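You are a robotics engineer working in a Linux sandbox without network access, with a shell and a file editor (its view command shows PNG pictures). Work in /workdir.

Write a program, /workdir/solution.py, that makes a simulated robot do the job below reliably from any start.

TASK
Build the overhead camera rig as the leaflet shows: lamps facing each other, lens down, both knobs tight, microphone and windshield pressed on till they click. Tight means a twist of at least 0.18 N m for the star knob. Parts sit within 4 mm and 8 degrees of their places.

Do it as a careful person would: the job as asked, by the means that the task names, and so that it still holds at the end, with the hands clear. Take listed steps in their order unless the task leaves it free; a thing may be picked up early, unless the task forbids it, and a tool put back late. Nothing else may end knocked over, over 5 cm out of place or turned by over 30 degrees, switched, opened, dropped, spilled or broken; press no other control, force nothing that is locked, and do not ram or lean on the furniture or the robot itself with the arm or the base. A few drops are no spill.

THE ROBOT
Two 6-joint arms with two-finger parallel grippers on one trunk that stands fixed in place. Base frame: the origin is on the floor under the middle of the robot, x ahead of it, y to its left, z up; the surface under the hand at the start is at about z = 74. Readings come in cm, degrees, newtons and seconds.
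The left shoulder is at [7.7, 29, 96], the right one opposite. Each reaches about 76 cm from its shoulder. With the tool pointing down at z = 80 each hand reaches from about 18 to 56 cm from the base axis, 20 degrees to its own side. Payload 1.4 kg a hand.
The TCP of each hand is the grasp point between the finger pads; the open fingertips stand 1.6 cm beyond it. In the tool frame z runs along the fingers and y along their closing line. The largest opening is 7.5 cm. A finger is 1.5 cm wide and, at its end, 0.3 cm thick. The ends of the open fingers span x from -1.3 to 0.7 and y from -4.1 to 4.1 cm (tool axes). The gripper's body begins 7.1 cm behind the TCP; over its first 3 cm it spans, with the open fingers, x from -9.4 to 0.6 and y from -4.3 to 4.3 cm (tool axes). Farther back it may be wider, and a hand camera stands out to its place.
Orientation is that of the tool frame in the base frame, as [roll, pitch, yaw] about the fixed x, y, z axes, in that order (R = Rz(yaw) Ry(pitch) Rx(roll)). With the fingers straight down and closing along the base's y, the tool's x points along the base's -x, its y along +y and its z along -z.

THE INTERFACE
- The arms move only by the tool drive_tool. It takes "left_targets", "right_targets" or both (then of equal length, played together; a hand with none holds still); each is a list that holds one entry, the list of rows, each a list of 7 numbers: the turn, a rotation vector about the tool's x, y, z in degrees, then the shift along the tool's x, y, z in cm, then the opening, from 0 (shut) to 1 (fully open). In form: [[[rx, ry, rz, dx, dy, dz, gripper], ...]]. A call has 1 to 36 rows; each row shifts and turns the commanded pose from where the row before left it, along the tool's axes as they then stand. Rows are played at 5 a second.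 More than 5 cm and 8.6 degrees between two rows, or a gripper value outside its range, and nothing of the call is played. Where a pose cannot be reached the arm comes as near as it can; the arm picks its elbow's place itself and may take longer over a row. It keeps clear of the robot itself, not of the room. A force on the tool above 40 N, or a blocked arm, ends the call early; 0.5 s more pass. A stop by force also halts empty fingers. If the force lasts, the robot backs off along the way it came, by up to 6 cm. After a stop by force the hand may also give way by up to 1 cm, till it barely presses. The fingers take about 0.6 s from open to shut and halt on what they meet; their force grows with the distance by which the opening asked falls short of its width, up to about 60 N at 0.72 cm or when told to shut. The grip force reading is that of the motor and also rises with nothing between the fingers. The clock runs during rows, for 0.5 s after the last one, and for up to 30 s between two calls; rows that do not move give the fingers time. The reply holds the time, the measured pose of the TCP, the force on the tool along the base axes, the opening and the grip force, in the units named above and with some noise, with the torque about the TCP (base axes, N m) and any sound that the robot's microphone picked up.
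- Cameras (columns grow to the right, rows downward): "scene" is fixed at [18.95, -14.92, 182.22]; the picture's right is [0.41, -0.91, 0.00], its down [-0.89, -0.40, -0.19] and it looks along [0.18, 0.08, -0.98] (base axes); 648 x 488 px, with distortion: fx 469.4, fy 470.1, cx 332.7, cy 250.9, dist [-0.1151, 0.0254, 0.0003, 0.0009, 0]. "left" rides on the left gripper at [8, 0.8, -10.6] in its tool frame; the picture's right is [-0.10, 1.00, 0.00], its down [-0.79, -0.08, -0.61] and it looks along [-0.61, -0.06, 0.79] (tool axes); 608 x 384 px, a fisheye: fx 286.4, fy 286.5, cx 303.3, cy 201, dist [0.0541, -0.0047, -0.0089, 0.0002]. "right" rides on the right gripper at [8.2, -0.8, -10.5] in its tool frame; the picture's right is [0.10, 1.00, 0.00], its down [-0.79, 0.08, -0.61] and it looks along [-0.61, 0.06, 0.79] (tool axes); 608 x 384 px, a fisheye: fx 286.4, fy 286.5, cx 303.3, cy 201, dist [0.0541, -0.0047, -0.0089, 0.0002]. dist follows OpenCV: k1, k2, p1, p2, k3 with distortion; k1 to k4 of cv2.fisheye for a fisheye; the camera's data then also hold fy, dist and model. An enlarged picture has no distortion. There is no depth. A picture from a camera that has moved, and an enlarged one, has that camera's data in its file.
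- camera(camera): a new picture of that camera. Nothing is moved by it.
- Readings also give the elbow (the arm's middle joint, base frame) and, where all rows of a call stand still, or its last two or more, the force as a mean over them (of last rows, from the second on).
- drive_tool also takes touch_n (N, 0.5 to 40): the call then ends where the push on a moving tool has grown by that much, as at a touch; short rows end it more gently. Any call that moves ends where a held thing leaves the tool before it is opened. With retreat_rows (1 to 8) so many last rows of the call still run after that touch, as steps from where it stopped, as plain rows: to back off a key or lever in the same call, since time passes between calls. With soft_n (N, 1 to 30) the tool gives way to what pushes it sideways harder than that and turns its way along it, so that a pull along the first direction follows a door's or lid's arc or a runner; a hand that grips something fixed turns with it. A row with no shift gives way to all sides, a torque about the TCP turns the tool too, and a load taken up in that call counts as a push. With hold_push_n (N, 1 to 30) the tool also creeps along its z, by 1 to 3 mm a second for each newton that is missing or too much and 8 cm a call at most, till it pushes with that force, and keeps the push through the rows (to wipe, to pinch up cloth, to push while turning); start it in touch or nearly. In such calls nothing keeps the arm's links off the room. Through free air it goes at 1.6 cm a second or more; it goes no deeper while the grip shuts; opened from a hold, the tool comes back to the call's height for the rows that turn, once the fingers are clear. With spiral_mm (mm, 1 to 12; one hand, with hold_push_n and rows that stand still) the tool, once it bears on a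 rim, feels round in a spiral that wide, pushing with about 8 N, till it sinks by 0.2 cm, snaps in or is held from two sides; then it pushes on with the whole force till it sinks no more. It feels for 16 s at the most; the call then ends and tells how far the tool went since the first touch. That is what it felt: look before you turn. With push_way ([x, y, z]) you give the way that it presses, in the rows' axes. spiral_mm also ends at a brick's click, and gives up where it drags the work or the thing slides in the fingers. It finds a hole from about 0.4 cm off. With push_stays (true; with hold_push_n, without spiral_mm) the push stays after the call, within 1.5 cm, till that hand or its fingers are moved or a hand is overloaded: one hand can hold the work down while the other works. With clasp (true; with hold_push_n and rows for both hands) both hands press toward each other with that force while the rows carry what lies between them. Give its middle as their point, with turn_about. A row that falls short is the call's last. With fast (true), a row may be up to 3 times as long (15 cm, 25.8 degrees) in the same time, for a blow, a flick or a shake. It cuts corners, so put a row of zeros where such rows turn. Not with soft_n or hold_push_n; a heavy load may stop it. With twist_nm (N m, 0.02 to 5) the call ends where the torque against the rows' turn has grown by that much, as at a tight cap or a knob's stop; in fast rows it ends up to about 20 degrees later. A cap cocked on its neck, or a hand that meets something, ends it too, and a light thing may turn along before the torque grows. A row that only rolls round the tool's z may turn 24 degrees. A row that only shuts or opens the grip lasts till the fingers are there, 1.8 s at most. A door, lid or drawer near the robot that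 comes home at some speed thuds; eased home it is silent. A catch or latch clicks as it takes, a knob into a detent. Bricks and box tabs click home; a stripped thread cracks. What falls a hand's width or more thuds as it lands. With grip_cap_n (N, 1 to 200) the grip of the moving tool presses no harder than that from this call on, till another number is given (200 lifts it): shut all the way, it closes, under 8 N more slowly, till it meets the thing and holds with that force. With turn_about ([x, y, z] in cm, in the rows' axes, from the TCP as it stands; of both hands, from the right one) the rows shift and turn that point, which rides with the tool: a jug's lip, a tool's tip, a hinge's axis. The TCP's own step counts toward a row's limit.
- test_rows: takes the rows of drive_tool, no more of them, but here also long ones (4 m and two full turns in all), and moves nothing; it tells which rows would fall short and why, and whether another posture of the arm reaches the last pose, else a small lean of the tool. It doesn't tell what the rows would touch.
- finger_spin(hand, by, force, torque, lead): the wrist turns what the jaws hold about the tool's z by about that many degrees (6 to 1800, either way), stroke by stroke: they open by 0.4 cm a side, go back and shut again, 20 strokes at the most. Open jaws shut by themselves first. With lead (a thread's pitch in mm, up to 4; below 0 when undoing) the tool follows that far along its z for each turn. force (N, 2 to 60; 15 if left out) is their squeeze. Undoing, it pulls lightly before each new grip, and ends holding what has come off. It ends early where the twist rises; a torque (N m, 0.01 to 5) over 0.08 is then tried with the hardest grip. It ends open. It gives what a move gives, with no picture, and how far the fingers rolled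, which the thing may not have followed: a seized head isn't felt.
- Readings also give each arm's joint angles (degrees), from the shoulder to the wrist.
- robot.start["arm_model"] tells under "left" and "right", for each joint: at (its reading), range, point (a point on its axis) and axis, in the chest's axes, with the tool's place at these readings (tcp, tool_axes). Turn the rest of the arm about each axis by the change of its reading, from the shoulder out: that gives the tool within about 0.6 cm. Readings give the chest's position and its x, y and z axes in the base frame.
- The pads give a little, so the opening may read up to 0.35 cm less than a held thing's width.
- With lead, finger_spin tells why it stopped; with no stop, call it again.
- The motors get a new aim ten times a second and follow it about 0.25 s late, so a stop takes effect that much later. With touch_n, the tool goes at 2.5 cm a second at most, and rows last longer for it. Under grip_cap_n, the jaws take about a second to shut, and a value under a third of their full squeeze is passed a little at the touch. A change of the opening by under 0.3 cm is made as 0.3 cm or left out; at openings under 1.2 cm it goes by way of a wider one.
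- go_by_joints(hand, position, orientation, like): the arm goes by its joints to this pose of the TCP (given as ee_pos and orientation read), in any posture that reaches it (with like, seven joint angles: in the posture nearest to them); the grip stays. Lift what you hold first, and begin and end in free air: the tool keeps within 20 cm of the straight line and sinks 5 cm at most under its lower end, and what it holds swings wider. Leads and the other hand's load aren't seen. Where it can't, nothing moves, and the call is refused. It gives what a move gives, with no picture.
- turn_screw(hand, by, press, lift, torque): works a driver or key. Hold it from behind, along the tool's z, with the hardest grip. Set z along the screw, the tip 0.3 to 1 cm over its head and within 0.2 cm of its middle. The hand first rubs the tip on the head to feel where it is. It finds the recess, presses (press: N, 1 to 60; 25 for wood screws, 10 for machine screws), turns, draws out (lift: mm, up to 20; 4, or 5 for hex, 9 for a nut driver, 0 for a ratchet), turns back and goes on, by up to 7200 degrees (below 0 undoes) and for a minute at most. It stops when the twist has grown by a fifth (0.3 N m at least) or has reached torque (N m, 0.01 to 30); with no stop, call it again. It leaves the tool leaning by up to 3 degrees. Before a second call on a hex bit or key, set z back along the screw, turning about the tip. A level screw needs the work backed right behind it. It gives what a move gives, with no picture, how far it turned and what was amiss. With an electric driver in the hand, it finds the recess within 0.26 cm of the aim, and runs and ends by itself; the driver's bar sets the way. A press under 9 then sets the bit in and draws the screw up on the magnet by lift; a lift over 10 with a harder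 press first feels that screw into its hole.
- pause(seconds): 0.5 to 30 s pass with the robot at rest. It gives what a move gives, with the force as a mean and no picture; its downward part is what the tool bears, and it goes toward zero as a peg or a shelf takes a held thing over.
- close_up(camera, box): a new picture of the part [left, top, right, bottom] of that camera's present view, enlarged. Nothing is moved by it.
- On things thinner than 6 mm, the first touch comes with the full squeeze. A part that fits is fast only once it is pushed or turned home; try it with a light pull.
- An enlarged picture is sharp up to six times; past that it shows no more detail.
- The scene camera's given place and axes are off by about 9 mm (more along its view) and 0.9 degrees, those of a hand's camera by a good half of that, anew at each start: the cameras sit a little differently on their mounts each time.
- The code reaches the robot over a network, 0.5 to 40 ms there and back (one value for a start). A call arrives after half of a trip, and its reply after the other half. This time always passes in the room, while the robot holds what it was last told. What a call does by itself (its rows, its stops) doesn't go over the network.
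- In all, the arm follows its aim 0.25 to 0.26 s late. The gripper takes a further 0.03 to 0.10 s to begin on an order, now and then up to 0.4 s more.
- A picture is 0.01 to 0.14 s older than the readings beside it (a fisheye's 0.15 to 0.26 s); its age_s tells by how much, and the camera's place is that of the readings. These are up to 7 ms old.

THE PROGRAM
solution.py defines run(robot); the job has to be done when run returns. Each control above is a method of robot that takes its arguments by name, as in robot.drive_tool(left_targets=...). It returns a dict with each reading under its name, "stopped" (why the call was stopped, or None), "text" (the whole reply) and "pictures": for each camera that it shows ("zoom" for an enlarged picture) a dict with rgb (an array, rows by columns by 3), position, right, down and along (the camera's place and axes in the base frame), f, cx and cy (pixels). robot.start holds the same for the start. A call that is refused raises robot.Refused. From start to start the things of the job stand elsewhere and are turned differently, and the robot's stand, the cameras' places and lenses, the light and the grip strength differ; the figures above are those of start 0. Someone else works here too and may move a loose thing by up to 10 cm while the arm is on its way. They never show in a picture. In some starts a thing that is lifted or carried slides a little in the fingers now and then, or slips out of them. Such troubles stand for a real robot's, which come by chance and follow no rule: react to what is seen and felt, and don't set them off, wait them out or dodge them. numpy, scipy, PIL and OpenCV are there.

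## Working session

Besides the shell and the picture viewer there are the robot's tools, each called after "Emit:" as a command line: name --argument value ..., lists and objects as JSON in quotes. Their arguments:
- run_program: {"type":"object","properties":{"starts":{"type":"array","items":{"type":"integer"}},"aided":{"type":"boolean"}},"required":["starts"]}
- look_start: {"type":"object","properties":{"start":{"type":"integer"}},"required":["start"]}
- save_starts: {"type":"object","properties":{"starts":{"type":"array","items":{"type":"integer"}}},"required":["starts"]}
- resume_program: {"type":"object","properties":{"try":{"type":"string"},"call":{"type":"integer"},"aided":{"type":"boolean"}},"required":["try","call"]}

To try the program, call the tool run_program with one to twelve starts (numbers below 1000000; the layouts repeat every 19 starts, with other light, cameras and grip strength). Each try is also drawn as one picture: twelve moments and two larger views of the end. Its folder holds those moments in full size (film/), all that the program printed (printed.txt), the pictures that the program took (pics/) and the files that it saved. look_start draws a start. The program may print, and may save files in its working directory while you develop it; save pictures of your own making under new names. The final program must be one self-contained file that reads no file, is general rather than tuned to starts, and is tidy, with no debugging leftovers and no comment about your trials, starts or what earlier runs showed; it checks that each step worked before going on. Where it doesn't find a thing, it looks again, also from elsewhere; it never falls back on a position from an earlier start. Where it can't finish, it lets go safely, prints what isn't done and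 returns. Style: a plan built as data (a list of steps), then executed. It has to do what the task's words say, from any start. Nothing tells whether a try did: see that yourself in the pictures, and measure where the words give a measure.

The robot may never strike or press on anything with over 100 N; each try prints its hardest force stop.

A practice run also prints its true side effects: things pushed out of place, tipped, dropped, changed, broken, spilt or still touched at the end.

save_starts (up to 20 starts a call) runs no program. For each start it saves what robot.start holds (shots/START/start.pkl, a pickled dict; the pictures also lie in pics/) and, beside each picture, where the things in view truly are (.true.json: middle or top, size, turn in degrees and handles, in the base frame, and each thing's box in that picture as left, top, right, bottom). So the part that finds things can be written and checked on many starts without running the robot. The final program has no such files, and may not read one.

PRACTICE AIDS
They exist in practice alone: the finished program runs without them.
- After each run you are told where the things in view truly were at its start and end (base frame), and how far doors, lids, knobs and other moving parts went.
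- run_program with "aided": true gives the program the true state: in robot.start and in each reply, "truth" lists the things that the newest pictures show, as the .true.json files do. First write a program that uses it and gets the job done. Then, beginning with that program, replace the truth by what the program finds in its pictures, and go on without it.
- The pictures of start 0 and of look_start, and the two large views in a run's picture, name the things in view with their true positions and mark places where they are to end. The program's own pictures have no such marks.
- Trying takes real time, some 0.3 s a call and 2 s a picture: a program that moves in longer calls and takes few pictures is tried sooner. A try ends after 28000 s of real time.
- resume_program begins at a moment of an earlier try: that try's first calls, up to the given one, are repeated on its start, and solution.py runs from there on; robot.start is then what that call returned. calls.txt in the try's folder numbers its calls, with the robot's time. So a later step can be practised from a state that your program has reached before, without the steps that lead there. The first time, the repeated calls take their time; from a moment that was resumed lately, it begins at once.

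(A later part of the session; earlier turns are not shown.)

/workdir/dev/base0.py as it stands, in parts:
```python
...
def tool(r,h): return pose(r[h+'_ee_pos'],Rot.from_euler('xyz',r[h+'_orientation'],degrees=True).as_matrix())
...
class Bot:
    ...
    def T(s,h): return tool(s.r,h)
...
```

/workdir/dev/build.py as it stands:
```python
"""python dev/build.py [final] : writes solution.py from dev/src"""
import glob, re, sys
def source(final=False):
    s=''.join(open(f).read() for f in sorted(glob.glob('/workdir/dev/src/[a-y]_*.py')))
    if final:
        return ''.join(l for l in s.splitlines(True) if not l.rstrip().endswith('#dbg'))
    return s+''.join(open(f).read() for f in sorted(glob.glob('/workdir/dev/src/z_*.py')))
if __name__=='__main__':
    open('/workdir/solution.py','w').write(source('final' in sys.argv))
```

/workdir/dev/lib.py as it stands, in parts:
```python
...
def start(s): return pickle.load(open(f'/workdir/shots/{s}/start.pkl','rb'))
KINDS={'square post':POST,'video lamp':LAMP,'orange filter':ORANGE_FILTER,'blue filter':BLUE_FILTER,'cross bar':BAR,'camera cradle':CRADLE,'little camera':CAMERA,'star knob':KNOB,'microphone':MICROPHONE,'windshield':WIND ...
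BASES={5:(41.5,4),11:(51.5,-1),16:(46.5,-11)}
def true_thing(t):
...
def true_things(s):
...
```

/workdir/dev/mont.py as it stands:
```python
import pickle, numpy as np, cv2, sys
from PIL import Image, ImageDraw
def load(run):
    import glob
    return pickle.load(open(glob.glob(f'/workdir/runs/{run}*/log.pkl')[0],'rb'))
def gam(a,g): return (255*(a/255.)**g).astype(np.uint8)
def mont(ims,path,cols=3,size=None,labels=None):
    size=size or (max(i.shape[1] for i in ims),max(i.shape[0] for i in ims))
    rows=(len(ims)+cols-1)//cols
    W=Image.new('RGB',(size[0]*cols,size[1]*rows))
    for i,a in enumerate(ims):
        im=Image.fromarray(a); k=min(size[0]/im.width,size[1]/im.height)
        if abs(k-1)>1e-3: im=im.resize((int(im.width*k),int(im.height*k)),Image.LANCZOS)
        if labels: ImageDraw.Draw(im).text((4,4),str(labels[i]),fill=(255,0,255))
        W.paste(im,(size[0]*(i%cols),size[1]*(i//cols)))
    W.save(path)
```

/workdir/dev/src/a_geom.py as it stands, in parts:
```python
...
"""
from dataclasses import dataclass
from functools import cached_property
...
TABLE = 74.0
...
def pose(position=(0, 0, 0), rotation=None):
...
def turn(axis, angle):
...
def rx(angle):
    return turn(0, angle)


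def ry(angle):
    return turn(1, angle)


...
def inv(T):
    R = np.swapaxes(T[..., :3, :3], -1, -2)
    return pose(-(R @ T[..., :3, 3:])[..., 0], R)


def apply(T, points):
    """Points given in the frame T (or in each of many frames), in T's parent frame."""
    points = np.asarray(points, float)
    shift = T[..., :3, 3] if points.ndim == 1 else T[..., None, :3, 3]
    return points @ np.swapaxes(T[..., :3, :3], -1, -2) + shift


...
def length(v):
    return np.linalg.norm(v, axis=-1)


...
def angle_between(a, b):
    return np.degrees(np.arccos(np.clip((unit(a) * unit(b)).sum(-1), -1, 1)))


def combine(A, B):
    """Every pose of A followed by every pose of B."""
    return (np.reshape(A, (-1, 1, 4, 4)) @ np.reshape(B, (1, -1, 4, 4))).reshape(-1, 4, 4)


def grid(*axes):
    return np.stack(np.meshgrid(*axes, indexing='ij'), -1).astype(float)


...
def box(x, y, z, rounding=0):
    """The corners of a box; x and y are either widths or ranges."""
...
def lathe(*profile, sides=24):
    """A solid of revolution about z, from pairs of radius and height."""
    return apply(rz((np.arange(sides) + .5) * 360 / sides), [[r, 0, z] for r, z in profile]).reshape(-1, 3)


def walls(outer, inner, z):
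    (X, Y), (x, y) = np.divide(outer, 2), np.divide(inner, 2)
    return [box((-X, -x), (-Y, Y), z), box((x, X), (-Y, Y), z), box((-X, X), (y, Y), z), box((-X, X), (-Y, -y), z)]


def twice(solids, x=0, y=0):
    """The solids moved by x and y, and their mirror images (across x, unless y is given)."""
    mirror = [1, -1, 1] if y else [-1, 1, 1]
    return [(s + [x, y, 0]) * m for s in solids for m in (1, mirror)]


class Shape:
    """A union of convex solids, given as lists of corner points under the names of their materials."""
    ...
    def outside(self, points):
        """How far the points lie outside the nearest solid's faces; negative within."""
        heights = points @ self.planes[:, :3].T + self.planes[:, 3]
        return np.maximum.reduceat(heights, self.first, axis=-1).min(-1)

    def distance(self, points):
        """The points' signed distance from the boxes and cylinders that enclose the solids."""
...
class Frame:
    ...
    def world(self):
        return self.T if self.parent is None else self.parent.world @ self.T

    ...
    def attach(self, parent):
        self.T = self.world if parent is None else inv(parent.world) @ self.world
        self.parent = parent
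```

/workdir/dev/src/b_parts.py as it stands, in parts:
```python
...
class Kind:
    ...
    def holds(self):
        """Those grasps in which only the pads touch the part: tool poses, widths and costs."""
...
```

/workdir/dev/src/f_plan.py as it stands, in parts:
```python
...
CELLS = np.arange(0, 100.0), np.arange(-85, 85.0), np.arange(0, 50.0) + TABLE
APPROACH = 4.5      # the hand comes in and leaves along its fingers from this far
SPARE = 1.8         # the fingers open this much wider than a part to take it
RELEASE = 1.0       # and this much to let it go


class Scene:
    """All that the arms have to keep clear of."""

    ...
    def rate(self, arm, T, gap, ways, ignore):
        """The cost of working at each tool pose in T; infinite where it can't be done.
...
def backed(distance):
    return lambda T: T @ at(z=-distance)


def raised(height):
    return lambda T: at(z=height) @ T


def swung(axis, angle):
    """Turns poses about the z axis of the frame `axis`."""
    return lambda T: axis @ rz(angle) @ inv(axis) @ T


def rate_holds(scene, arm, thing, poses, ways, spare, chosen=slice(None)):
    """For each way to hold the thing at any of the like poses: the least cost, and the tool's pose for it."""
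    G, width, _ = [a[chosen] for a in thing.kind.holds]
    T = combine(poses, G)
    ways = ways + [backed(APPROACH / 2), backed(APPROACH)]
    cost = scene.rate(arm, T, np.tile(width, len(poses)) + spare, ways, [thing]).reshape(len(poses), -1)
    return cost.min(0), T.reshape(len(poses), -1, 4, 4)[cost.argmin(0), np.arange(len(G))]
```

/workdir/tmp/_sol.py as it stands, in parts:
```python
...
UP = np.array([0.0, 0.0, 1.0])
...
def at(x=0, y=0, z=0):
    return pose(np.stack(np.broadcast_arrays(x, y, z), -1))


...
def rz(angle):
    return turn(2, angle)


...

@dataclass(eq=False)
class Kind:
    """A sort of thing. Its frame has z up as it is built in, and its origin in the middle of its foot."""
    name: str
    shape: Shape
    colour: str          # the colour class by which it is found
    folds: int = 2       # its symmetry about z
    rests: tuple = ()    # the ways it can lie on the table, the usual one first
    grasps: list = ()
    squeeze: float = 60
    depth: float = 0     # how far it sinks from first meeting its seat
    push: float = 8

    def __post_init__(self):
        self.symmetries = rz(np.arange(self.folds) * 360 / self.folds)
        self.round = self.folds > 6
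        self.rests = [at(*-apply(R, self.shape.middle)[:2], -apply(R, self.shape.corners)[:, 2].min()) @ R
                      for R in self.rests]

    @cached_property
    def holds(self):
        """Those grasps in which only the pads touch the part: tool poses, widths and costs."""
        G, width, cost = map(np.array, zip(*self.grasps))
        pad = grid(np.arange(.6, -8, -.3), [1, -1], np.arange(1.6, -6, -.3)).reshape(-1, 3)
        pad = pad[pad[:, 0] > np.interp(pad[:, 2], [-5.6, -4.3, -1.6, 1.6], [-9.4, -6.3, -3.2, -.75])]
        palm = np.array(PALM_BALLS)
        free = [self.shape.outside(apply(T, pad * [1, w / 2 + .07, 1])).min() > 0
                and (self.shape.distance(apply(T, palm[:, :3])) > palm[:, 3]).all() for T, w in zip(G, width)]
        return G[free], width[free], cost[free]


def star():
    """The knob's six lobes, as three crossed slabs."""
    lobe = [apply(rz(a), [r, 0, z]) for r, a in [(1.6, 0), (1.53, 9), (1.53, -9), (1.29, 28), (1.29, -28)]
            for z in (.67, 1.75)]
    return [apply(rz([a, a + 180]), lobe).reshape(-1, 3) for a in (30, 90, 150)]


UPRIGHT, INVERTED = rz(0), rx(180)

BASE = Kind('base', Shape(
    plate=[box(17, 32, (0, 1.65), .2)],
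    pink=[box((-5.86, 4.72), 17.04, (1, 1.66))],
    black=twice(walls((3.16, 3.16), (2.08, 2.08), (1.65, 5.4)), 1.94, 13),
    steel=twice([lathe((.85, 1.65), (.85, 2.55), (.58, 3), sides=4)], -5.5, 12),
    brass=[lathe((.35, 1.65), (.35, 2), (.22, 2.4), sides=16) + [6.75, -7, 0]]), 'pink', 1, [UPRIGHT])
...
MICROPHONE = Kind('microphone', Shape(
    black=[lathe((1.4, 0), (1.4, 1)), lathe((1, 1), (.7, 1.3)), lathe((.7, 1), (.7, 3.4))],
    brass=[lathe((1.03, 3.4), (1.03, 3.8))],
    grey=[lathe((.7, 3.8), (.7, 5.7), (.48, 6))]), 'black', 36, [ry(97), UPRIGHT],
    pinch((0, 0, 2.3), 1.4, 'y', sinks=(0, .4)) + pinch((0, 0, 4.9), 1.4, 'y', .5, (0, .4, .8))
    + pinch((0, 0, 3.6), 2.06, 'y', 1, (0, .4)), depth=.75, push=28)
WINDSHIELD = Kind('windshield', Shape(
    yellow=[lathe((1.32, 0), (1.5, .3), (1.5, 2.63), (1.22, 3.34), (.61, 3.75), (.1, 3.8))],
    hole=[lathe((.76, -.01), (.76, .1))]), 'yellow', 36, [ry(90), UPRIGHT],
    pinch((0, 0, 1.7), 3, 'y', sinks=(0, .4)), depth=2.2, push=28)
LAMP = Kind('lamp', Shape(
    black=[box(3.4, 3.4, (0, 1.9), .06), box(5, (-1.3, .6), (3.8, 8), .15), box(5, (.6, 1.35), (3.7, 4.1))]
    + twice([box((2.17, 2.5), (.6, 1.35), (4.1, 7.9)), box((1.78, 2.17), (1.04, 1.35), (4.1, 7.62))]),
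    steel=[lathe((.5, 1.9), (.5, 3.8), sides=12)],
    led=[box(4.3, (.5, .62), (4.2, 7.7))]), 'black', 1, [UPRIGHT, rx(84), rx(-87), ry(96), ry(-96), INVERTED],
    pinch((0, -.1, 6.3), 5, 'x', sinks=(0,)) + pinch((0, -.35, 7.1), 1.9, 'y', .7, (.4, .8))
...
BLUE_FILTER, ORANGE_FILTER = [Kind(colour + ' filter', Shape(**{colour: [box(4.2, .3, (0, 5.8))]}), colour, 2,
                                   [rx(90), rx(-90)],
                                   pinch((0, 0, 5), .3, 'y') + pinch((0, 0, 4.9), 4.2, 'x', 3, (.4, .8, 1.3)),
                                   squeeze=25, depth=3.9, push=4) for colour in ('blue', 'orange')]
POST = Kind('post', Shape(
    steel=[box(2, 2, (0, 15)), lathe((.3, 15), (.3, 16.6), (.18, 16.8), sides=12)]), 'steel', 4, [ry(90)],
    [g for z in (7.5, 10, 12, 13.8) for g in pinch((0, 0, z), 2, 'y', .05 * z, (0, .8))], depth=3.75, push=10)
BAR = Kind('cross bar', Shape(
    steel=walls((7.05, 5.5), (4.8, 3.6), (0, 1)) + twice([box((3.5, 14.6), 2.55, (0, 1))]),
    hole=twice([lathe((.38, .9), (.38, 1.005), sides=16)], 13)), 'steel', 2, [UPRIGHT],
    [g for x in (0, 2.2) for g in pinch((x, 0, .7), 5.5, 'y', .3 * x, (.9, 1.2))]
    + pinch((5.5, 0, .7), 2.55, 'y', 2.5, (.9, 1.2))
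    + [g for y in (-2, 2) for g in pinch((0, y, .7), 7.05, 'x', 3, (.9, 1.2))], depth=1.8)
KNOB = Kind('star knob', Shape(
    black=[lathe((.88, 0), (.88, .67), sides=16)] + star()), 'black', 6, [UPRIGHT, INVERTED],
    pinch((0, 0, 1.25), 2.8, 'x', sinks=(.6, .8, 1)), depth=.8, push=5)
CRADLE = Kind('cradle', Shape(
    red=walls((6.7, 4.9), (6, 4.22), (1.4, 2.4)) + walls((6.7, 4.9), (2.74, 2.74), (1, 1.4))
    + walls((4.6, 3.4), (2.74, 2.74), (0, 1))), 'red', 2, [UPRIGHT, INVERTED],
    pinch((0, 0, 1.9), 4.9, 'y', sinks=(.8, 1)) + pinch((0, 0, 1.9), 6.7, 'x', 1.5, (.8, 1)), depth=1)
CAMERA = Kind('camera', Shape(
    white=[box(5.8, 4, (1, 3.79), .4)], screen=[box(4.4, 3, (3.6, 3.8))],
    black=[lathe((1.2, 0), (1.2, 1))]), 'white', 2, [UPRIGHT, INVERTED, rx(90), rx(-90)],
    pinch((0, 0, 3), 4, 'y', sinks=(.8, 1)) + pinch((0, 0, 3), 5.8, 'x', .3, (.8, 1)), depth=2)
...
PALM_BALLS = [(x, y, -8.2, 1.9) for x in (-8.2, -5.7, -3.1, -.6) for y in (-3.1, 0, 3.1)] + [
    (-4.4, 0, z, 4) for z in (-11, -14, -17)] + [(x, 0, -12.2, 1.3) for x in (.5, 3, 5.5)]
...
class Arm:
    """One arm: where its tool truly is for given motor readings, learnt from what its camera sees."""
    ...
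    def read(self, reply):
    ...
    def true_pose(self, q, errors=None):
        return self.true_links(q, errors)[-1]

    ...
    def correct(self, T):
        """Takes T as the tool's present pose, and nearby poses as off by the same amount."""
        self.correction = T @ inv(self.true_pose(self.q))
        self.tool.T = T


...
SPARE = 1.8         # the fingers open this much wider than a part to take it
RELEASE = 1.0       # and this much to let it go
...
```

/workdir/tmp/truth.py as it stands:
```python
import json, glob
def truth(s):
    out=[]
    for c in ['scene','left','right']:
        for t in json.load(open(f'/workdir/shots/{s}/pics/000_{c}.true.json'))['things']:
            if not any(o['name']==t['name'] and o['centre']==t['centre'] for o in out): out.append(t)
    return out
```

```bash
cd /workdir; sed -i 's/16:(46.5,-11)/16:(46.5,-6)/' dev/lib.py; cat > tmp/t2.py <<'E'
exec(open('/workdir/dev/lib.py').read())
F=at(0,.82,4.1); LR=at(-5.5,-12,1.65); LL=at(-5.5,12,1.65)@rz(180); B=at(1.94,0,16.65)@rz(90)
STEPS=[(MICROPHONE,at(6.75,-7,1.65)),(WINDSHIELD,at(6.75,-7,5.45)),(LAMP,LR),(LAMP,LL),(BLUE_FILTER,LR@F),(ORANGE_FILTER,LL@F),(POST,at(1.94,-13,1.65)),(POST,at(1.94,13,1.65)),(BAR,B),(KNOB,at(1.94,-13,17.65)),(KNOB,at(1.94,13,17.65)),(CRADLE,B),(CAMERA,B@at(z=.4))]
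for s in map(int,sys.argv[1:]):
    st=start(s); A=[Arm(n,st) for n in('left','right')]
    for a in A: a.errors[:]=0; a.q=np.array([-10,-25,85,70,90,0.]); a.correct(a.true_pose(a.q))
    sc=Scene(A); sc.things=true_things(s); rig=[t for t in sc.things if t.kind is BASE][0]
    print('==',s,rig.T[:2,3],'park',A[0].tool.T[:3,3]); t0=time.time()
    for k,seat in STEPS:
        goal=rig.T@seat
        c=[t for t in sc.things if t.kind is k and not t.built_in]; th=min(c,key=lambda t:t.T[1,3])
        out=[]; best=np.inf
        for a in A:
            lift={POST:3.2,BLUE_FILTER:2.6,ORANGE_FILTER:2.6}.get(k,2)
            cp,Tp=rate_holds(sc,a,th,th.T@k.symmetries,[raised(lift)],SPARE)
            sy=k.symmetries if k is not KNOB else rz(np.arange(0,360,15))
            ways=[raised(k.depth+.8)]+([swung(goal,-30),swung(goal,-60)] if k is KNOB else [])
            cq,Tq=rate_holds(sc,a,th,goal@sy,ways,RELEASE)
            tot=cp+cq+k.holds[2]; j=tot.argmin(); best=min(best,tot[j])
            out.append(f'{a.name[0]}: pick {cp.min():5.1f} place {cq.min():5.1f} both {tot[j]:5.1f}'+(f' w{k.holds[1][j]} lean {angle_between(Tp[j,:3,2],-UP):.0f}/{angle_between(Tq[j,:3,2],-UP):.0f}' if np.isfinite(tot[j]) else ''))
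        if best>float(__import__('os').environ.get('TH',0)): print(f'{k.name:14s}{str(th.T[:2,3].round()):12s}{seat[1,3]:4.0f}',' | '.join(out))
        th.T=goal; th.built_in=True
    print(time.time()-t0)
E
python tmp/t2.py 0; TH=7 python tmp/t2.py 1 2 3 4 5 6 7 8 9 > tmp/o1.txt & TH=7 python tmp/t2.py 10 11 12 13 14 15 16 17 18 > tmp/o2.txt; wait; cat tmp/o1.txt tmp/o2.txt | grep -v '^[0-9]' | sed 's/park.*//; s/  */ /g'
```

```text
== 0 [ 41.5 -11. ] park [ 30.27  34.28 118.56]
microphone    [ 58. -42.]   -7 l: pick   inf place   1.1 both   inf | r: pick   inf place   0.4 both   inf
windshield    [ 26. -26.]   -7 l: pick   2.4 place   1.3 both   inf | r: pick   3.0 place   0.6 both   inf
lamp          [ 57. -16.]  -12 l: pick   5.7 place   1.1 both   inf | r: pick   0.7 place   0.3 both   1.6 w5.0 lean 20/20
lamp          [33. 11.]     12 l: pick   0.3 place   0.5 both   0.8 w5.0 lean 0/0 | r: pick   0.6 place   0.5 both   1.2 w5.0 lean 10/10
blue filter   [ 47. -34.]  -11 l: pick   inf place   1.5 both   inf | r: pick   0.4 place   0.7 both   2.7 w0.3 lean 0/0
orange filter [ 48. -41.]   11 l: pick   inf place   0.9 both   inf | r: pick   0.4 place   0.9 both   3.0 w0.3 lean 0/0
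post          [58.  5.]    -13 l: pick   1.0 place   1.4 both   3.6 w2 lean 60/60 | r: pick   1.2 place   0.4 both   3.1 w2 lean 45/45
post          [57. 11.]     13 l: pick   0.8 place   0.7 both   2.0 w2 lean 25/25 | r: pick   1.3 place   0.7 both   3.2 w2 lean 55/55
cross bar     [23. -6.]      0 l: pick   1.2 place   1.0 both   9.2 w2.55 lean 25/25 | r: pick   1.4 place   0.8 both   7.0 w2.55 lean 0/0
star knob     [56. -3.]    -13 l: pick   1.5 place   2.1 both   inf | r: pick   1.7 place   1.1 both   4.3 w2.8 lean 30/30
star knob     [41. 13.]     13 l: pick   0.7 place   1.3 both   3.9 w2.8 lean 20/20 | r: pick   1.2 place   1.3 both   4.0 w2.8 lean 25/25
cradle        [ 25. -43.]    0 l: pick   inf place   2.0 both   inf | r: pick   0.8 place   1.8 both   4.0 w4.9 lean 10/10
camera        [23. 28.]      0 l: pick   0.9 place   2.1 both   inf | r: pick   inf place   1.6 both   inf
5.295703887939453
== 1 [46.5 -6. ] 
microphone [ 30. -32.] -7 l: pick inf place 1.1 both inf | r: pick inf place 0.6 both inf
windshield [ 41. -36.] -7 l: pick inf place 1.3 both inf | r: pick 1.2 place 0.8 both inf
== 2 [ 46.5 -21. ] 
microphone [ 36. -47.] -7 l: pick inf place inf both inf | r: pick 3.9 place 0.5 both inf
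== 3 [46.5 -1. ] 
microphone [57. -9.] -7 l: pick inf place 1.0 both inf | r: pick inf place 0.6 both inf
windshield [ 57. -38.] -7 l: pick inf place 1.1 both inf | r: pick 1.5 place 0.8 both inf
cross bar [31. -3.] 0 l: pick 1.2 place 0.9 both 7.1 w5.5 lean 30/30 | r: pick 1.2 place 0.8 both 7.1 w5.5 lean 30/30
cradle [ 39. -26.] 0 l: pick inf place 2.0 both inf | r: pick 0.4 place 2.0 both 7.0 w4.9 lean 20/20
== 4 [41.5 -6. ] 
microphone [ 46. -47.] -7 l: pick inf place 0.9 both inf | r: pick inf place 0.4 both inf
windshield [ 37. -53.] -7 l: pick inf place 1.1 both inf | r: pick 1.3 place 0.6 both 8.0 w3 lean 20/70
star knob [25. 36.] 13 l: pick 1.3 place 1.2 both inf | r: pick inf place 1.4 both inf
== 5 [41.5 4. ] 
microphone [61. -5.] -7 l: pick inf place 0.7 both inf | r: pick inf place 0.6 both inf
windshield [ 52. -13.] -7 l: pick inf place 0.9 both inf | r: pick 1.8 place 0.8 both inf
cradle [ 27. -34.] 0 l: pick inf place 1.9 both inf | r: pick 0.9 place 1.9 both inf
== 6 [ 46.5 -16. ] 
microphone [ 55. -53.] -7 l: pick inf place 1.7 both inf | r: pick 5.6 place 0.5 both inf
camera [41. 28.] 0 l: pick 0.3 place 2.5 both inf | r: pick inf place 1.6 both inf
== 7 [ 41.5 -11. ] 
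microphone [ 31. -35.] -7 l: pick inf place 1.1 both inf | r: pick 4.0 place 0.4 both inf
lamp [39. 21.] 12 l: pick 0.4 place 0.5 both inf | r: pick 1.0 place 0.5 both inf
== 8 [ 46.5 -11. ] 
microphone [ 58. -18.] -7 l: pick inf place 1.3 both inf | r: pick inf place 0.6 both inf
== 9 [46.5 -1. ] 
microphone [ 29. -23.] -7 l: pick inf place 1.0 both inf | r: pick inf place 0.6 both inf
lamp [62. 0.] -12 l: pick 1.1 place 0.9 both inf | r: pick 1.3 place 0.4 both inf
star knob [62. 11.] -13 l: pick 1.4 place 1.9 both inf | r: pick inf place 1.3 both inf
== 10 [ 46.5 -11. ] 
microphone [ 59. -41.] -7 l: pick inf place 1.3 both inf | r: pick inf place 0.6 both inf
windshield [ 36. -40.] -7 l: pick inf place 1.4 both inf | r: pick inf place 0.7 both inf
== 11 [51.5 -1. ] 
microphone [ 61. -29.] -7 l: pick inf place 1.1 both inf | r: pick inf place 0.8 both inf
windshield [ 45. -30.] -7 l: pick inf place 1.3 both inf | r: pick 1.2 place 1.0 both inf
cross bar [34. -0.] 0 l: pick 1.2 place 1.0 both inf | r: pick 1.2 place 0.9 both inf
star knob [66. 8.] -13 l: pick inf place 2.0 both inf | r: pick inf place 1.4 both inf
camera [35. 37.] 0 l: pick 0.4 place 2.1 both 7.2 w4.0 lean 35/35 | r: pick inf place 2.1 both inf
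== 12 [ 46.5 -11. ] 
microphone [ 25. -42.] -7 l: pick inf place 1.3 both inf | r: pick 4.1 place 0.6 both inf
camera [50. 28.] 0 l: pick 0.4 place 2.3 both 7.1 w5.8 lean 50/50 | r: pick inf place 1.7 both inf
== 13 [46.5 -6. ] 
microphone [ 41. -32.] -7 l: pick inf place 1.1 both inf | r: pick inf place 0.6 both inf
star knob [64. -6.] -13 l: pick inf place 2.2 both inf | r: pick inf place 1.2 both inf
== 14 [ 41.5 -11. ] 
microphone [ 46. -34.] -7 l: pick inf place 1.1 both inf | r: pick inf place 0.4 both inf
blue filter [ 60. -30.] -11 l: pick inf place 1.5 both inf | r: pick 0.9 place 0.7 both 7.0 w4.2 lean 20/20
== 15 [41.5 -1. ] 
microphone [ 20. -32.] -7 l: pick inf place 0.8 both inf | r: pick inf place 0.5 both inf
== 16 [46.5 -6. ] 
microphone [ 36. -44.] -7 l: pick inf place 1.1 both inf | r: pick 3.9 place 0.6 both inf
== 17 [51.5 -6. ] 
microphone [ 48. -34.] -7 l: pick inf place 1.3 both inf | r: pick inf place 0.7 both inf
windshield [ 65. -20.] -7 l: pick inf place 1.4 both inf | r: pick inf place 0.9 both inf
lamp [ 77. -28.] -12 l: pick inf place 1.2 both inf | r: pick 2.0 place 0.4 both inf
cross bar [ 36. -16.] 0 l: pick 1.8 place 1.1 both inf | r: pick 1.2 place 0.8 both inf
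star knob [66. -6.] -13 l: pick inf place 2.2 both inf | r: pick inf place 1.3 both inf
== 18 [ 56.5 -11. ] 
microphone [ 44. -38.] -7 l: pick inf place inf both inf | r: pick 4.1 place 0.9 both inf
windshield [ 69. -28.] -7 l: pick inf place inf both inf | r: pick inf place 1.1 both inf
lamp [ 71. -18.] -12 l: pick inf place inf both inf | r: pick inf place 0.5 both inf
cross bar [42. -5.] 0 l: pick 1.3 place 1.5 both inf | r: pick 1.2 place 0.9 both 9.6 w7.05 lean 30/30
cradle [ 52. -48.] 0 l: pick inf place 2.9 both inf | r: pick 0.7 place 3.1 both 7.3 w6.7 lean 30/30
camera [53. 34.] 0 l: pick 0.4 place 2.4 both inf | r: pick inf place 2.0 both inf
```

```bash
cd /workdir/dev/src
cat > b_parts.py <<'E'


# ------------------------------------------------------------------------------------- parts

def pinch(spot, width, closing, cost=0.0, above=-9.0, within=9.0):
    """Grasps of a spot from all around one closing line ('x', '-x', 'y', '-y' or 'z' of the part).

    The fingertips stay `above` a height, and `within` a distance past the spot sideways, where a
    table may be. Gives each tool pose with its width and cost."""
    line = {'x': rz(90), '-x': rz(-90), 'y': rz(0), '-y': rz(180), 'z': rx(90)}[closing]
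    grasps = []
    for tilt in (180,) if closing == 'z' else range(0, 360, 5):
        T = ry(tilt) @ at(z=-.4)
        tips = apply(T, [[.6, 0, 1.6], [-.75, 0, 1.6]])
        way = np.sign(T[0, 2].round(3))
        back = max(0, (way * tips[:, 0]).max() - within)
        up = max(0, above - spot[2] - tips[:, 2].min())
        grasps.append((pose(spot) @ line @ at(-way * back, 0, up) @ T, width, cost))
    return grasps


@dataclass(eq=False)
class Kind:
    """A sort of thing. Its frame has z up as it is built in, and its origin in the middle of its foot."""
    name: str
    shape: Shape
    colour: str          # the colour class by which it is found
    folds: int           # its symmetry about z
    rests: list          # the ways it can lie on the table, the usual one first
    grasps: list = ()
    squeeze: float = 60
    depth: float = 0     # how far it sinks from first meeting its seat
    push: float = 8

    def __post_init__(self):
        self.symmetries = rz(np.arange(self.folds) * 360 / self.folds)
        self.round = self.folds > 6
        self.rests = [at(*-apply(R, self.shape.middle)[:2], -apply(R, self.shape.corners)[:, 2].min()) @ R
                      for R in self.rests]

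    @cached_property
    def holds(self):
        """The grasps in which the pads, and only they, touch the part: tool poses, widths and costs."""
        pad = grid(np.arange(.6, -8, -.2), [1], np.arange(1.6, -6, -.2)).reshape(-1, 3)
        pad = pad[pad[:, 0] > np.interp(pad[:, 2], [-5.6, -4.3, -1.6, 1.6], [-9.4, -6.3, -3.2, -.75])]
        palm = np.array(PALM_BALLS)
        holds = []
        for T, width, cost in self.grasps:
            gaps = np.array([self.shape.outside(apply(T, pad * [1, side * width / 2, 1])) for side in (1, -1)])
            patch = pad[(gaps.max(0) < .12) & (pad[:, 2] > -2)]
            if len(patch) > 5 and gaps.min() > -.07 and (self.shape.distance(apply(T, palm[:, :3])) > palm[:, 3]).all():
                holds.append((T, width, cost + .5 / length(patch.std(0))))
        return tuple(map(np.array, zip(*holds)))


def star():
    """The knob's six lobes, as three crossed slabs."""
    lobe = [apply(rz(a), [r, 0, z]) for r, a in [(1.6, 0), (1.53, 9), (1.53, -9), (1.29, 28), (1.29, -28)]
            for z in (.67, 1.75)]
    return [apply(rz([a, a + 180]), lobe).reshape(-1, 3) for a in (30, 90, 150)]


UPRIGHT, INVERTED = rz(0), rx(180)

BASE = Kind('base', Shape(
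    plate=[box(17, 32, (0, 1.65), .2)],
    pink=[box((-5.86, 4.72), 17.04, (1, 1.66))],
    black=twice(walls((3.16, 3.16), (2.08, 2.08), (1.65, 5.4)), 1.94, 13),
    steel=twice([lathe((.85, 1.65), (.85, 2.55), (.58, 3), sides=4)], -5.5, 12),
    brass=[lathe((.35, 1.65), (.35, 2), (.22, 2.4), sides=16) + [6.75, -7, 0]]), 'pink', 1, [UPRIGHT])

POST_BLOCK = Kind('post block', Shape(
    wood=[box(11.6, 5.6, (0, .6))] + twice(walls((4, 4), (2.3, 2.3), (.6, 2.8)), 3.3)), 'wood', 2, [UPRIGHT])

FILTER_BLOCK = Kind('filter block', Shape(
    wood=[box(12.4, 4.4, (0, .6))] + twice(walls((5.8, 2), (4.5, .55), (.6, 2.2)), 3.3)), 'wood', 2, [UPRIGHT])

MICROPHONE = Kind('microphone', Shape(
    black=[lathe((1.4, 0), (1.4, 1)), lathe((1, 1), (.7, 1.3)), lathe((.7, 1), (.7, 3.4))],
    brass=[lathe((1.03, 3.4), (1.03, 3.8))],
    grey=[lathe((.7, 3.8), (.7, 5.7), (.48, 6))]), 'black', 36, [ry(97), UPRIGHT],
    pinch((0, 0, 4.9), 1.4, 'y', above=3.95, within=.55) + pinch((0, 0, 2.3), 1.4, 'y', within=.8)
    + pinch((0, 0, .6), 2.8, 'y', above=.2, within=1.1) + pinch((0, 0, 3.6), 2.06, 'y', 1, within=.7),
    depth=.75, push=28)

WINDSHIELD = Kind('windshield', Shape(
    yellow=[lathe((1.32, 0), (1.5, .3), (1.5, 2.63), (1.22, 3.34), (.61, 3.75), (.1, 3.8))],
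    hole=[lathe((.76, -.01), (.76, .1))]), 'yellow', 36, [ry(90), UPRIGHT],
    pinch((0, 0, 1.6), 3, 'y', within=1.1) + pinch((0, 0, 1.9), 3.7, 'z', 3), depth=2.2, push=28)

LAMP = Kind('lamp', Shape(
    black=[box(3.4, 3.4, (0, 1.9), .06), box(5, (-1.3, .6), (3.8, 8), .15), box(5, (.6, 1.35), (3.7, 4.1))]
    + twice([box((2.17, 2.5), (.6, 1.35), (4.1, 7.9)), box((1.78, 2.17), (1.04, 1.35), (4.1, 7.62))]),
    steel=[lathe((.5, 1.9), (.5, 3.8), sides=12)],
    led=[box(4.3, (.5, .62), (4.2, 7.7))]), 'black', 1, [UPRIGHT, rx(84), rx(-87), ry(96), ry(-96), INVERTED],
    [g for sign in ('', '-') for g in pinch((0, -.1, 6.3), 5, sign + 'x', within=1)
     + pinch((0, -.35, 7.4), 1.9, sign + 'y', .7, above=6.8) + pinch((0, 0, 1), 3.4, sign + 'y', 1, above=.3)
     + pinch((0, 0, 1), 3.4, sign + 'x', 1, above=.3)], depth=1.35, push=12)

BLUE_FILTER, ORANGE_FILTER = [Kind(
    colour + ' filter', Shape(**{colour: [box(4.2, .3, (0, 5.8))]}), colour, 2, [rx(90), rx(-90)],
    pinch((0, 0, 5), .3, 'y', above=4.25) + pinch((0, 0, 5), 4.2, 'x', 4, above=4.25),
    squeeze=25, depth=3.9, push=4) for colour in ('blue', 'orange')]

POST = Kind('post', Shape(
    steel=[box(2, 2, (0, 15)), lathe((.3, 15), (.3, 16.6), (.18, 16.8), sides=12)]), 'steel', 4, [ry(90)],
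    [g for z in (7.5, 10, 12, 13.8) for g in pinch((0, 0, z), 2, 'y', .05 * z, within=.8)], depth=3.75, push=10)

BAR = Kind('cross bar', Shape(
    steel=walls((7.05, 5.5), (4.8, 3.6), (0, 1)) + twice([box((3.5, 14.6), 2.55, (0, 1))]),
    hole=twice([lathe((.38, .9), (.38, 1.005), sides=16)], 13)), 'steel', 2, [UPRIGHT],
    [g for x in (0, 2, -2) for g in pinch((x, 0, .5), 5.5, 'y', .6 * abs(x), above=.15)]
    + [g for x in (5.5, -5.5) for g in pinch((x, 0, .5), 2.55, 'y', 5, above=.15)]
    + [g for y in (2, -2) for g in pinch((0, y, .5), 7.05, 'x', 4, above=.15)], depth=1.8)

KNOB = Kind('star knob', Shape(
    black=[lathe((.88, 0), (.88, .67), sides=16)] + star()), 'black', 6, [UPRIGHT, INVERTED],
    pinch((0, 0, 1.2), 2.8, 'x', above=.35), depth=.8, push=5)

CRADLE = Kind('cradle', Shape(
    red=walls((6.7, 4.9), (6, 4.22), (1.4, 2.4)) + walls((6.7, 4.9), (2.74, 2.74), (1, 1.4))
    + walls((4.6, 3.4), (2.74, 2.74), (0, 1))), 'red', 2, [UPRIGHT, INVERTED],
    pinch((0, 0, 1.8), 4.9, 'y', above=1.25) + pinch((0, 0, 1.8), 6.7, 'x', 1.5, above=1.25), depth=1)

CAMERA = Kind('camera', Shape(
    white=[box(5.8, 4, (1, 3.79), .4)], screen=[box(4.4, 3, (3.6, 3.8))],
    black=[lathe((1.2, 0), (1.2, 1))]), 'white', 2, [UPRIGHT, INVERTED, rx(90), rx(-90)],
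    pinch((0, 0, 2.8), 4, 'y', above=2.25) + pinch((0, 0, 2.8), 5.8, 'x', .3, above=2.25), depth=2)


class Thing(Frame):
    def __init__(self, kind, T, parent=None):
        super().__init__(T, parent, kind.shape)
        self.kind, self.built_in = kind, False
E
python - <<'E'
s=open('f_plan.py').read()
s=s[:s.index('def rate_holds')]+'''@dataclass
class Options:
    """For each hold of a part: what it costs one arm at one place, and the tool's pose for it."""
    cost: np.ndarray
    tool: np.ndarray


def rate_holds(scene, arm, thing, poses, ways, spare, chosen=slice(None), extra=0.0):
    """Rates the (chosen) holds of a thing at the best of several like poses, which may cost extra."""
    G, width, _ = [a[chosen] for a in thing.kind.holds]
    T = combine(poses, G)
    ways = [*ways, backed(APPROACH / 2), backed(APPROACH)]
    cost = scene.rate(arm, T, np.tile(width, len(poses)) + spare, ways, [thing]).reshape(len(poses), -1)
    cost += np.reshape(extra, (-1, 1))
    return Options(cost.min(0), T.reshape(len(poses), -1, 4, 4)[cost.argmin(0), np.arange(len(G))])


def rate_picks(scene, arm, thing, askew=False):
    """Rates the holds of a thing where it lies; if `askew`, also those that swing it round as the fingers shut."""
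    poses, extra = thing.world @ thing.kind.symmetries, 0.0
    if askew:
        middle = pose(apply(thing.world, thing.shape.middle))
        if thing.parent is None:
            turns = [(rz(a), abs(a) / 4) for a in (0, 10, -10, 20, -20)]
        else:
            turns = [(rz(0), 0)] + [(turn(axis, a), 2) for axis in range(3) for a in (5, -5)]
        extra = np.repeat([cost for _, cost in turns], len(poses))
        poses = combine([middle @ R @ inv(middle) for R, _ in turns], poses)
    return rate_holds(scene, arm, thing, poses, [raised(LIFT)], SPARE, extra=extra)


def seat_poses(kind, seat):
    return seat @ (rz(np.arange(0, 360, 15)) if kind is KNOB else kind.symmetries)


def seat_ways(kind, seat):
    """Where else the hand has to get with a part at its seat: above it, and round with a knob."""
    return [raised(kind.depth + HOVER)] + [swung(seat, -a) for a in (30, 60) if kind is KNOB]


def rate_seats(scene, arm, thing, seat):
    return rate_holds(scene, arm, thing, seat_poses(thing.kind, seat), seat_ways(thing.kind, seat), RELEASE)


def free_spots(scene, thing, count=9):
    """Places on the table or on the rig's mat with room for a thing, spread over where the arms work well."""
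    rig = next(t for t in scene.things if t.kind is BASE)
    spots = grid(np.arange(22, 56, 2), np.arange(-48, 49, 2), [TABLE]).reshape(-1, 3)
    spots = np.vstack([spots, apply(rig.world, [-.6, 0, 1.66])])
    size = thing.shape.radius
    ring = apply(rz(np.arange(0, 360, 30)), [size + 1.5, 0, 0])
    cells = np.round((spots[:, None] + ring)[..., :2] - [CELLS[0][0], CELLS[1][0]]).astype(int)
    on_table = scene.free_table[cells[..., 0], cells[..., 1]].all(1)
    room = scene.distance(spots + .8 * UP, [thing], 12) - size
    room[-1] = scene.distance(spots[-1:] + 2 * UP, [thing, rig], 12)[0] - size if size < 4.5 else 0
    from_arm = np.hypot(spots[:, 0] - 6, np.abs(spots[:, 1]) - 30)
    merit = np.where(on_table & (room > 2), np.minimum(room, 7) - np.abs(from_arm - 35) / 4, -np.inf)
    chosen = []
    while len(chosen) < count and np.isfinite(merit.max()):
        chosen.append(spots[merit.argmax()])
        merit[length(spots - chosen[-1]) < 9] = -np.inf
    return chosen


def stopovers(scene, thing):
    """Poses in which a thing can be set down to be taken anew."""
    kind = thing.kind
    rests = [R for R in kind.rests if R is kind.rests[0] or R[2, 2] > .99] if kind.squeeze > 30 else []
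    poses = []
    for spot in free_spots(scene, thing):
        for R in rests:
            period = 360 / kind.folds if R[2, 2] > .99 else 360
            poses += [pose(spot) @ rz(yaw) @ R for yaw in np.arange(0, period, 30)]
    return poses


def shortlist(cost, count=24):
    """The indices of a spread of the cheaper finite costs."""
    order = np.argsort(cost)[:np.isfinite(cost).sum()]
    return order[np.unique((np.linspace(0, 1, count) ** 2 * (len(order) - 1)).astype(int))] if len(order) else order


def cheapest_at(scene, thing, poses, costs, spare):
    """For each pose of a thing: the least of the given costs per arm and hold plus the cost of using it there."""
    best = np.full(len(poses), np.inf), [None] * len(poses)
    for arm, cost in costs.items():
        chosen = shortlist(cost)
        if not len(chosen):
            continue
        G, width, _ = [a[chosen] for a in thing.kind.holds]
        turns = thing.kind.symmetries[::3 if thing.kind.round else 1]
        T = combine(combine(poses, turns), G)
        total = scene.rate(arm, T, np.resize(width, len(T)) + spare, [raised(LIFT), backed(APPROACH)], [thing])
        total = total.reshape(len(poses), len(turns), -1).min(1) + cost[chosen]
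        for i in np.flatnonzero(total.min(1) < best[0]):
            best[0][i], best[1][i] = total[i].min(), (arm, chosen[total[i].argmin()])
    return best


@dataclass
class Leg:
    """One carry: the arm, its hold of the part, where it takes it, and a stopover unless it ends in the seat."""
    cost: float
    arm: Arm = None
    hold: np.ndarray = None
    width: float = 0
    pick: np.ndarray = None
    stopover: np.ndarray = None


def plan_carry(scene, thing, seat, by_then=nullcontext, direct=True):
    """The first leg of the best way to bring a thing to its seat. `by_then` gives the scene for the last leg."""
    G, width, hold_cost = thing.kind.holds
    with by_then():
        seats = {arm: rate_seats(scene, arm, thing, seat).cost + hold_cost for arm in scene.arms}
    best = Leg(np.inf)
    for askew in (False, True):
        picks = {arm: rate_picks(scene, arm, thing, askew) for arm in scene.arms}
        for arm in scene.arms if direct else ():
            total = picks[arm].cost + seats[arm]
            i = total.argmin()
            if total[i] < best.cost:
                best = Leg(total[i], arm, G[i], width[i], picks[arm].tool[i])
        least = min(p.cost.min() for p in picks.values()) + min(c.min() for c in seats.values())
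        poses = stopovers(scene, thing) if least + STOPOVER_COST + 2 < best.cost else []
        if poses:
            there, how = cheapest_at(scene, thing, poses, {a: picks[a].cost + hold_cost for a in picks}, RELEASE)
            poses, how, there = zip(*[row for row in zip(poses, how, there) if row[1]]) if any(how) else ([], [], [])
        if poses:
            with by_then():
                total = there + cheapest_at(scene, thing, poses, seats, SPARE)[0] + STOPOVER_COST
            k = total.argmin()
            if total[k] < best.cost:
                arm, i = how[k]
                best = Leg(total[k], arm, G[i], width[i], picks[arm].tool[i], poses[k])
        if np.isfinite(best.cost) and (best.cost < least + 12):
            break
    return best
'''
s=s.replace("RELEASE = 1.0       # and this much to let it go\n","""RELEASE = 1.0       # and this much to let it go
LIFT = 3.0          # a part is lifted straight up at least this far
HOVER = 0.8         # and lined up this far above its seat's mouth
STOPOVER_COST = 1.5
""")
open('f_plan.py','w').write(s)
s=open('a_geom.py').read()
s=s.replace("from dataclasses import","from contextlib import contextmanager, nullcontext\nfrom dataclasses import")
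open('a_geom.py','w').write(s)
E
cd /workdir; cat > tmp/t2.py <<'E'
exec(open('/workdir/dev/lib.py').read())
F=at(0,.82,4.1); LR=at(-5.5,-12,1.65); LL=at(-5.5,12,1.65)@rz(180); B=at(1.94,0,16.65)@rz(90)
STEPS=[(MICROPHONE,at(6.75,-7,1.65)),(WINDSHIELD,at(6.75,-7,5.45)),(LAMP,LR),(LAMP,LL),(BLUE_FILTER,LR@F),(ORANGE_FILTER,LL@F),(POST,at(1.94,-13,1.65)),(POST,at(1.94,13,1.65)),(BAR,B),(KNOB,at(1.94,-13,17.65)),(KNOB,at(1.94,13,17.65)),(CRADLE,B),(CAMERA,B@at(z=.4))]
TH=float(__import__('os').environ.get('TH',0))
for s in map(int,sys.argv[1:]):
    st=start(s); A=[Arm(n,st) for n in('left','right')]
    for a in A: a.errors[:]=0; a.q=np.array([-10,-25,95,70,90,0.]); a.correct(a.true_pose(a.q))
    sc=Scene(A); sc.things=true_things(s); rig=[t for t in sc.things if t.kind is BASE][0]
    sc.free_table[:int(rig.T[0,3]-22)]=False; sc.free_table[:,:int(rig.T[1,3]-54+85)]=False
    for t in sc.things:
        if t.kind in(POST,BLUE_FILTER,ORANGE_FILTER): t.attach([b for b in sc.things if b.kind is (POST_BLOCK if t.kind is POST else FILTER_BLOCK)][0])
    print('==',s,rig.T[:2,3]); t0=time.time()
    for k,seat in STEPS:
        goal=rig.T@seat
        c=[t for t in sc.things if t.kind is k and not t.built_in]; th=min(c,key=lambda t:t.world[1,3])
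        out=f'{k.name} {th.world[:2,3].round()} {seat[1,3]:.0f}:'; t1=time.time(); show=False
        for n in range(3):
            L=plan_carry(sc,th,goal)
            if L.cost>TH: show=True
            if L.arm is None: out+=' NONE'; break
            out+=f' {L.arm.name[0]} {L.cost:.1f} w{L.width} lean {angle_between(L.pick[:3,2],-UP):.0f}'
            if L.stopover is None: out+=f'/{angle_between(L.hold[:3,2],-UP):.0f}'; break
            out+=f' via {L.stopover[:3,3].round()}{"up" if L.stopover[2,2]>.9 else ""} >'; th.parent=None; th.T=L.stopover
        if show: print(out,f'{time.time()-t1:.0f}s')
        th.parent=None; th.T=goal; th.built_in=True
    print(time.time()-t0)
E
export OMP_NUM_THREADS=1; python tmp/t2.py 0; TH=8 python tmp/t2.py 1 2 3 4 5 6 7 8 9 > tmp/o1.txt & TH=8 python tmp/t2.py 10 11 12 13 14 15 16 17 18 > tmp/o2.txt; wait; cat tmp/o1.txt tmp/o2.txt | grep -v '^[0-9]' | sed 's/  */ /g'
```

```text
== 0 [ 41.5 -11. ]
microphone [ 58. -42.] -7: r 9.9 w1.4 lean 27 via [ 43. -12.  77.] > r 4.1 w1.4 lean 47/50 1s
windshield [ 26. -26.] -7: r 9.0 w3.0 lean 20 via [ 38. -50.  75.] > r 3.8 w3.0 lean 45/45 0s
lamp [ 57. -16.] -12: r 2.0 w5.0 lean 20/20 1s
lamp [33. 11.] 12: l 1.3 w5.0 lean 0/0 0s
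blue filter [ 47. -34.] -11: r 2.2 w0.3 lean 0/0 0s
orange filter [ 48. -41.] 11: r 2.4 w0.3 lean 5/5 0s
post [58.  5.] -13: r 3.5 w2 lean 45/45 0s
post [57. 11.] 13: l 2.4 w2 lean 25/25 0s
cross bar [23. -6.] 0: r 6.6 w5.5 lean 20/20 0s
star knob [56. -3.] -13: r 3.9 w2.8 lean 30/30 0s
star knob [41. 13.] 13: l 3.6 w2.8 lean 20/20 0s
cradle [ 25. -43.] 0: r 3.1 w4.9 lean 15/15 0s
camera [23. 28.] 0: l 7.1 w4.0 lean 20 via [28. 16. 74.]up > r 3.3 w5.8 lean 20/20 0s
4.115634918212891
== 1 [46.5 -6. ]
windshield [ 41. -36.] -7: r 8.2 w3.0 lean 0 via [ 47. -46. 75.] > r 3.6 w3.0 lean 35/55 0s
== 2 [ 46.5 -21. ]
microphone [ 36. -47.] -7: r 9.3 w2.8 lean 8 via [ 39. -45. 75.] > r 4.4 w1.4 lean 37/60 1s
== 3 [46.5 -1. ]
microphone [57. -9.] -7: r 10.8 w2.8 lean 28 via [47. -4. 77.] > l 4.9 w1.4 lean 47/50 1s
windshield [ 57. -38.] -7: r 8.1 w3.0 lean 0 via [ 37. -46. 75.] > r 3.6 w3.0 lean 35/55 0s
== 4 [41.5 -6. ]
star knob [25. 36.] 13: l 8.6 w2.8 lean 15 via [46. 46. 74.]up > l 3.5 w2.8 lean 15/15 0s
== 5 [41.5 4. ]
windshield [ 52. -13.] -7: r 8.5 w3.0 lean 15 via [40. 2. 77.] > l 4.0 w3.0 lean 40/50 0s
== 6 [ 46.5 -16. ]
== 7 [ 41.5 -11. ]
microphone [ 31. -35.] -7: r 9.5 w1.4 lean 2 via [ 41. -31. 75.] > r 4.2 w1.4 lean 47/50 1s
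== 8 [ 46.5 -11. ]
microphone [ 58. -18.] -7: r 10.0 w2.8 lean 23 via [ 31. -41. 75.] > r 4.2 w1.4 lean 37/60 1s
== 9 [46.5 -1. ]
microphone [ 29. -23.] -7: r 9.4 w1.4 lean 3 via [ 49. -37. 75.] > r 4.0 w1.4 lean 37/60 1s
star knob [62. 11.] -13: l 9.2 w2.8 lean 30 via [28. 8. 74.]up > r 3.6 w2.8 lean 20/20 0s
== 10 [ 46.5 -11. ]
microphone [ 59. -41.] -7: r 10.6 w2.8 lean 18 via [ 47. -14. 77.] > r 4.9 w1.4 lean 42/55 1s
windshield [ 36. -40.] -7: r 12.3 w3.0 lean 20 via [ 48. -12. 77.] > r 3.7 w3.0 lean 45/45 0s
== 11 [51.5 -1. ]
microphone [ 61. -29.] -7: r 9.5 w2.8 lean 23 via [ 37. -45. 75.] > r 3.9 w1.4 lean 37/60 0s
star knob [66. 8.] -13: l 14.8 w2.8 lean 45 via [ 34. -16. 74.]up > r 3.9 w2.8 lean 25/25 0s
== 12 [ 46.5 -11. ]
microphone [ 25. -42.] -7: r 9.8 w1.4 lean 2 via [ 47. -14. 77.] > r 5.0 w1.4 lean 32/65 1s
== 13 [46.5 -6. ]
microphone [ 41. -32.] -7: r 8.8 w1.4 lean 3 via [ 31. -45. 75.] > r 3.9 w1.4 lean 37/60 1s
== 14 [ 41.5 -11. ]
microphone [ 46. -34.] -7: r 9.0 w1.4 lean 3 via [ 49. -45. 75.] > r 4.2 w1.4 lean 37/60 1s
== 15 [41.5 -1. ]
== 16 [46.5 -6. ]
microphone [ 36. -44.] -7: r 8.9 w1.4 lean 3 via [ 32. -39. 75.] > r 4.1 w1.4 lean 37/60 1s
== 17 [51.5 -6. ]
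windshield [ 65. -20.] -7: r 15.1 w3.0 lean 35 via [ 45. -50. 75.] > r 3.7 w3.0 lean 25/65 0s
star knob [66. -6.] -13: NONE 0s
== 18 [ 56.5 -11. ]
windshield [ 69. -28.] -7: NONE 0s
lamp [ 71. -18.] -12: r 8.1 w1.9 lean 60 via [ 40. -26. 74.]up > r 1.3 w5.0 lean 0/0 0s
cross bar [42. -5.] 0: r 8.1 w7.05 lean 30/30 0s
```

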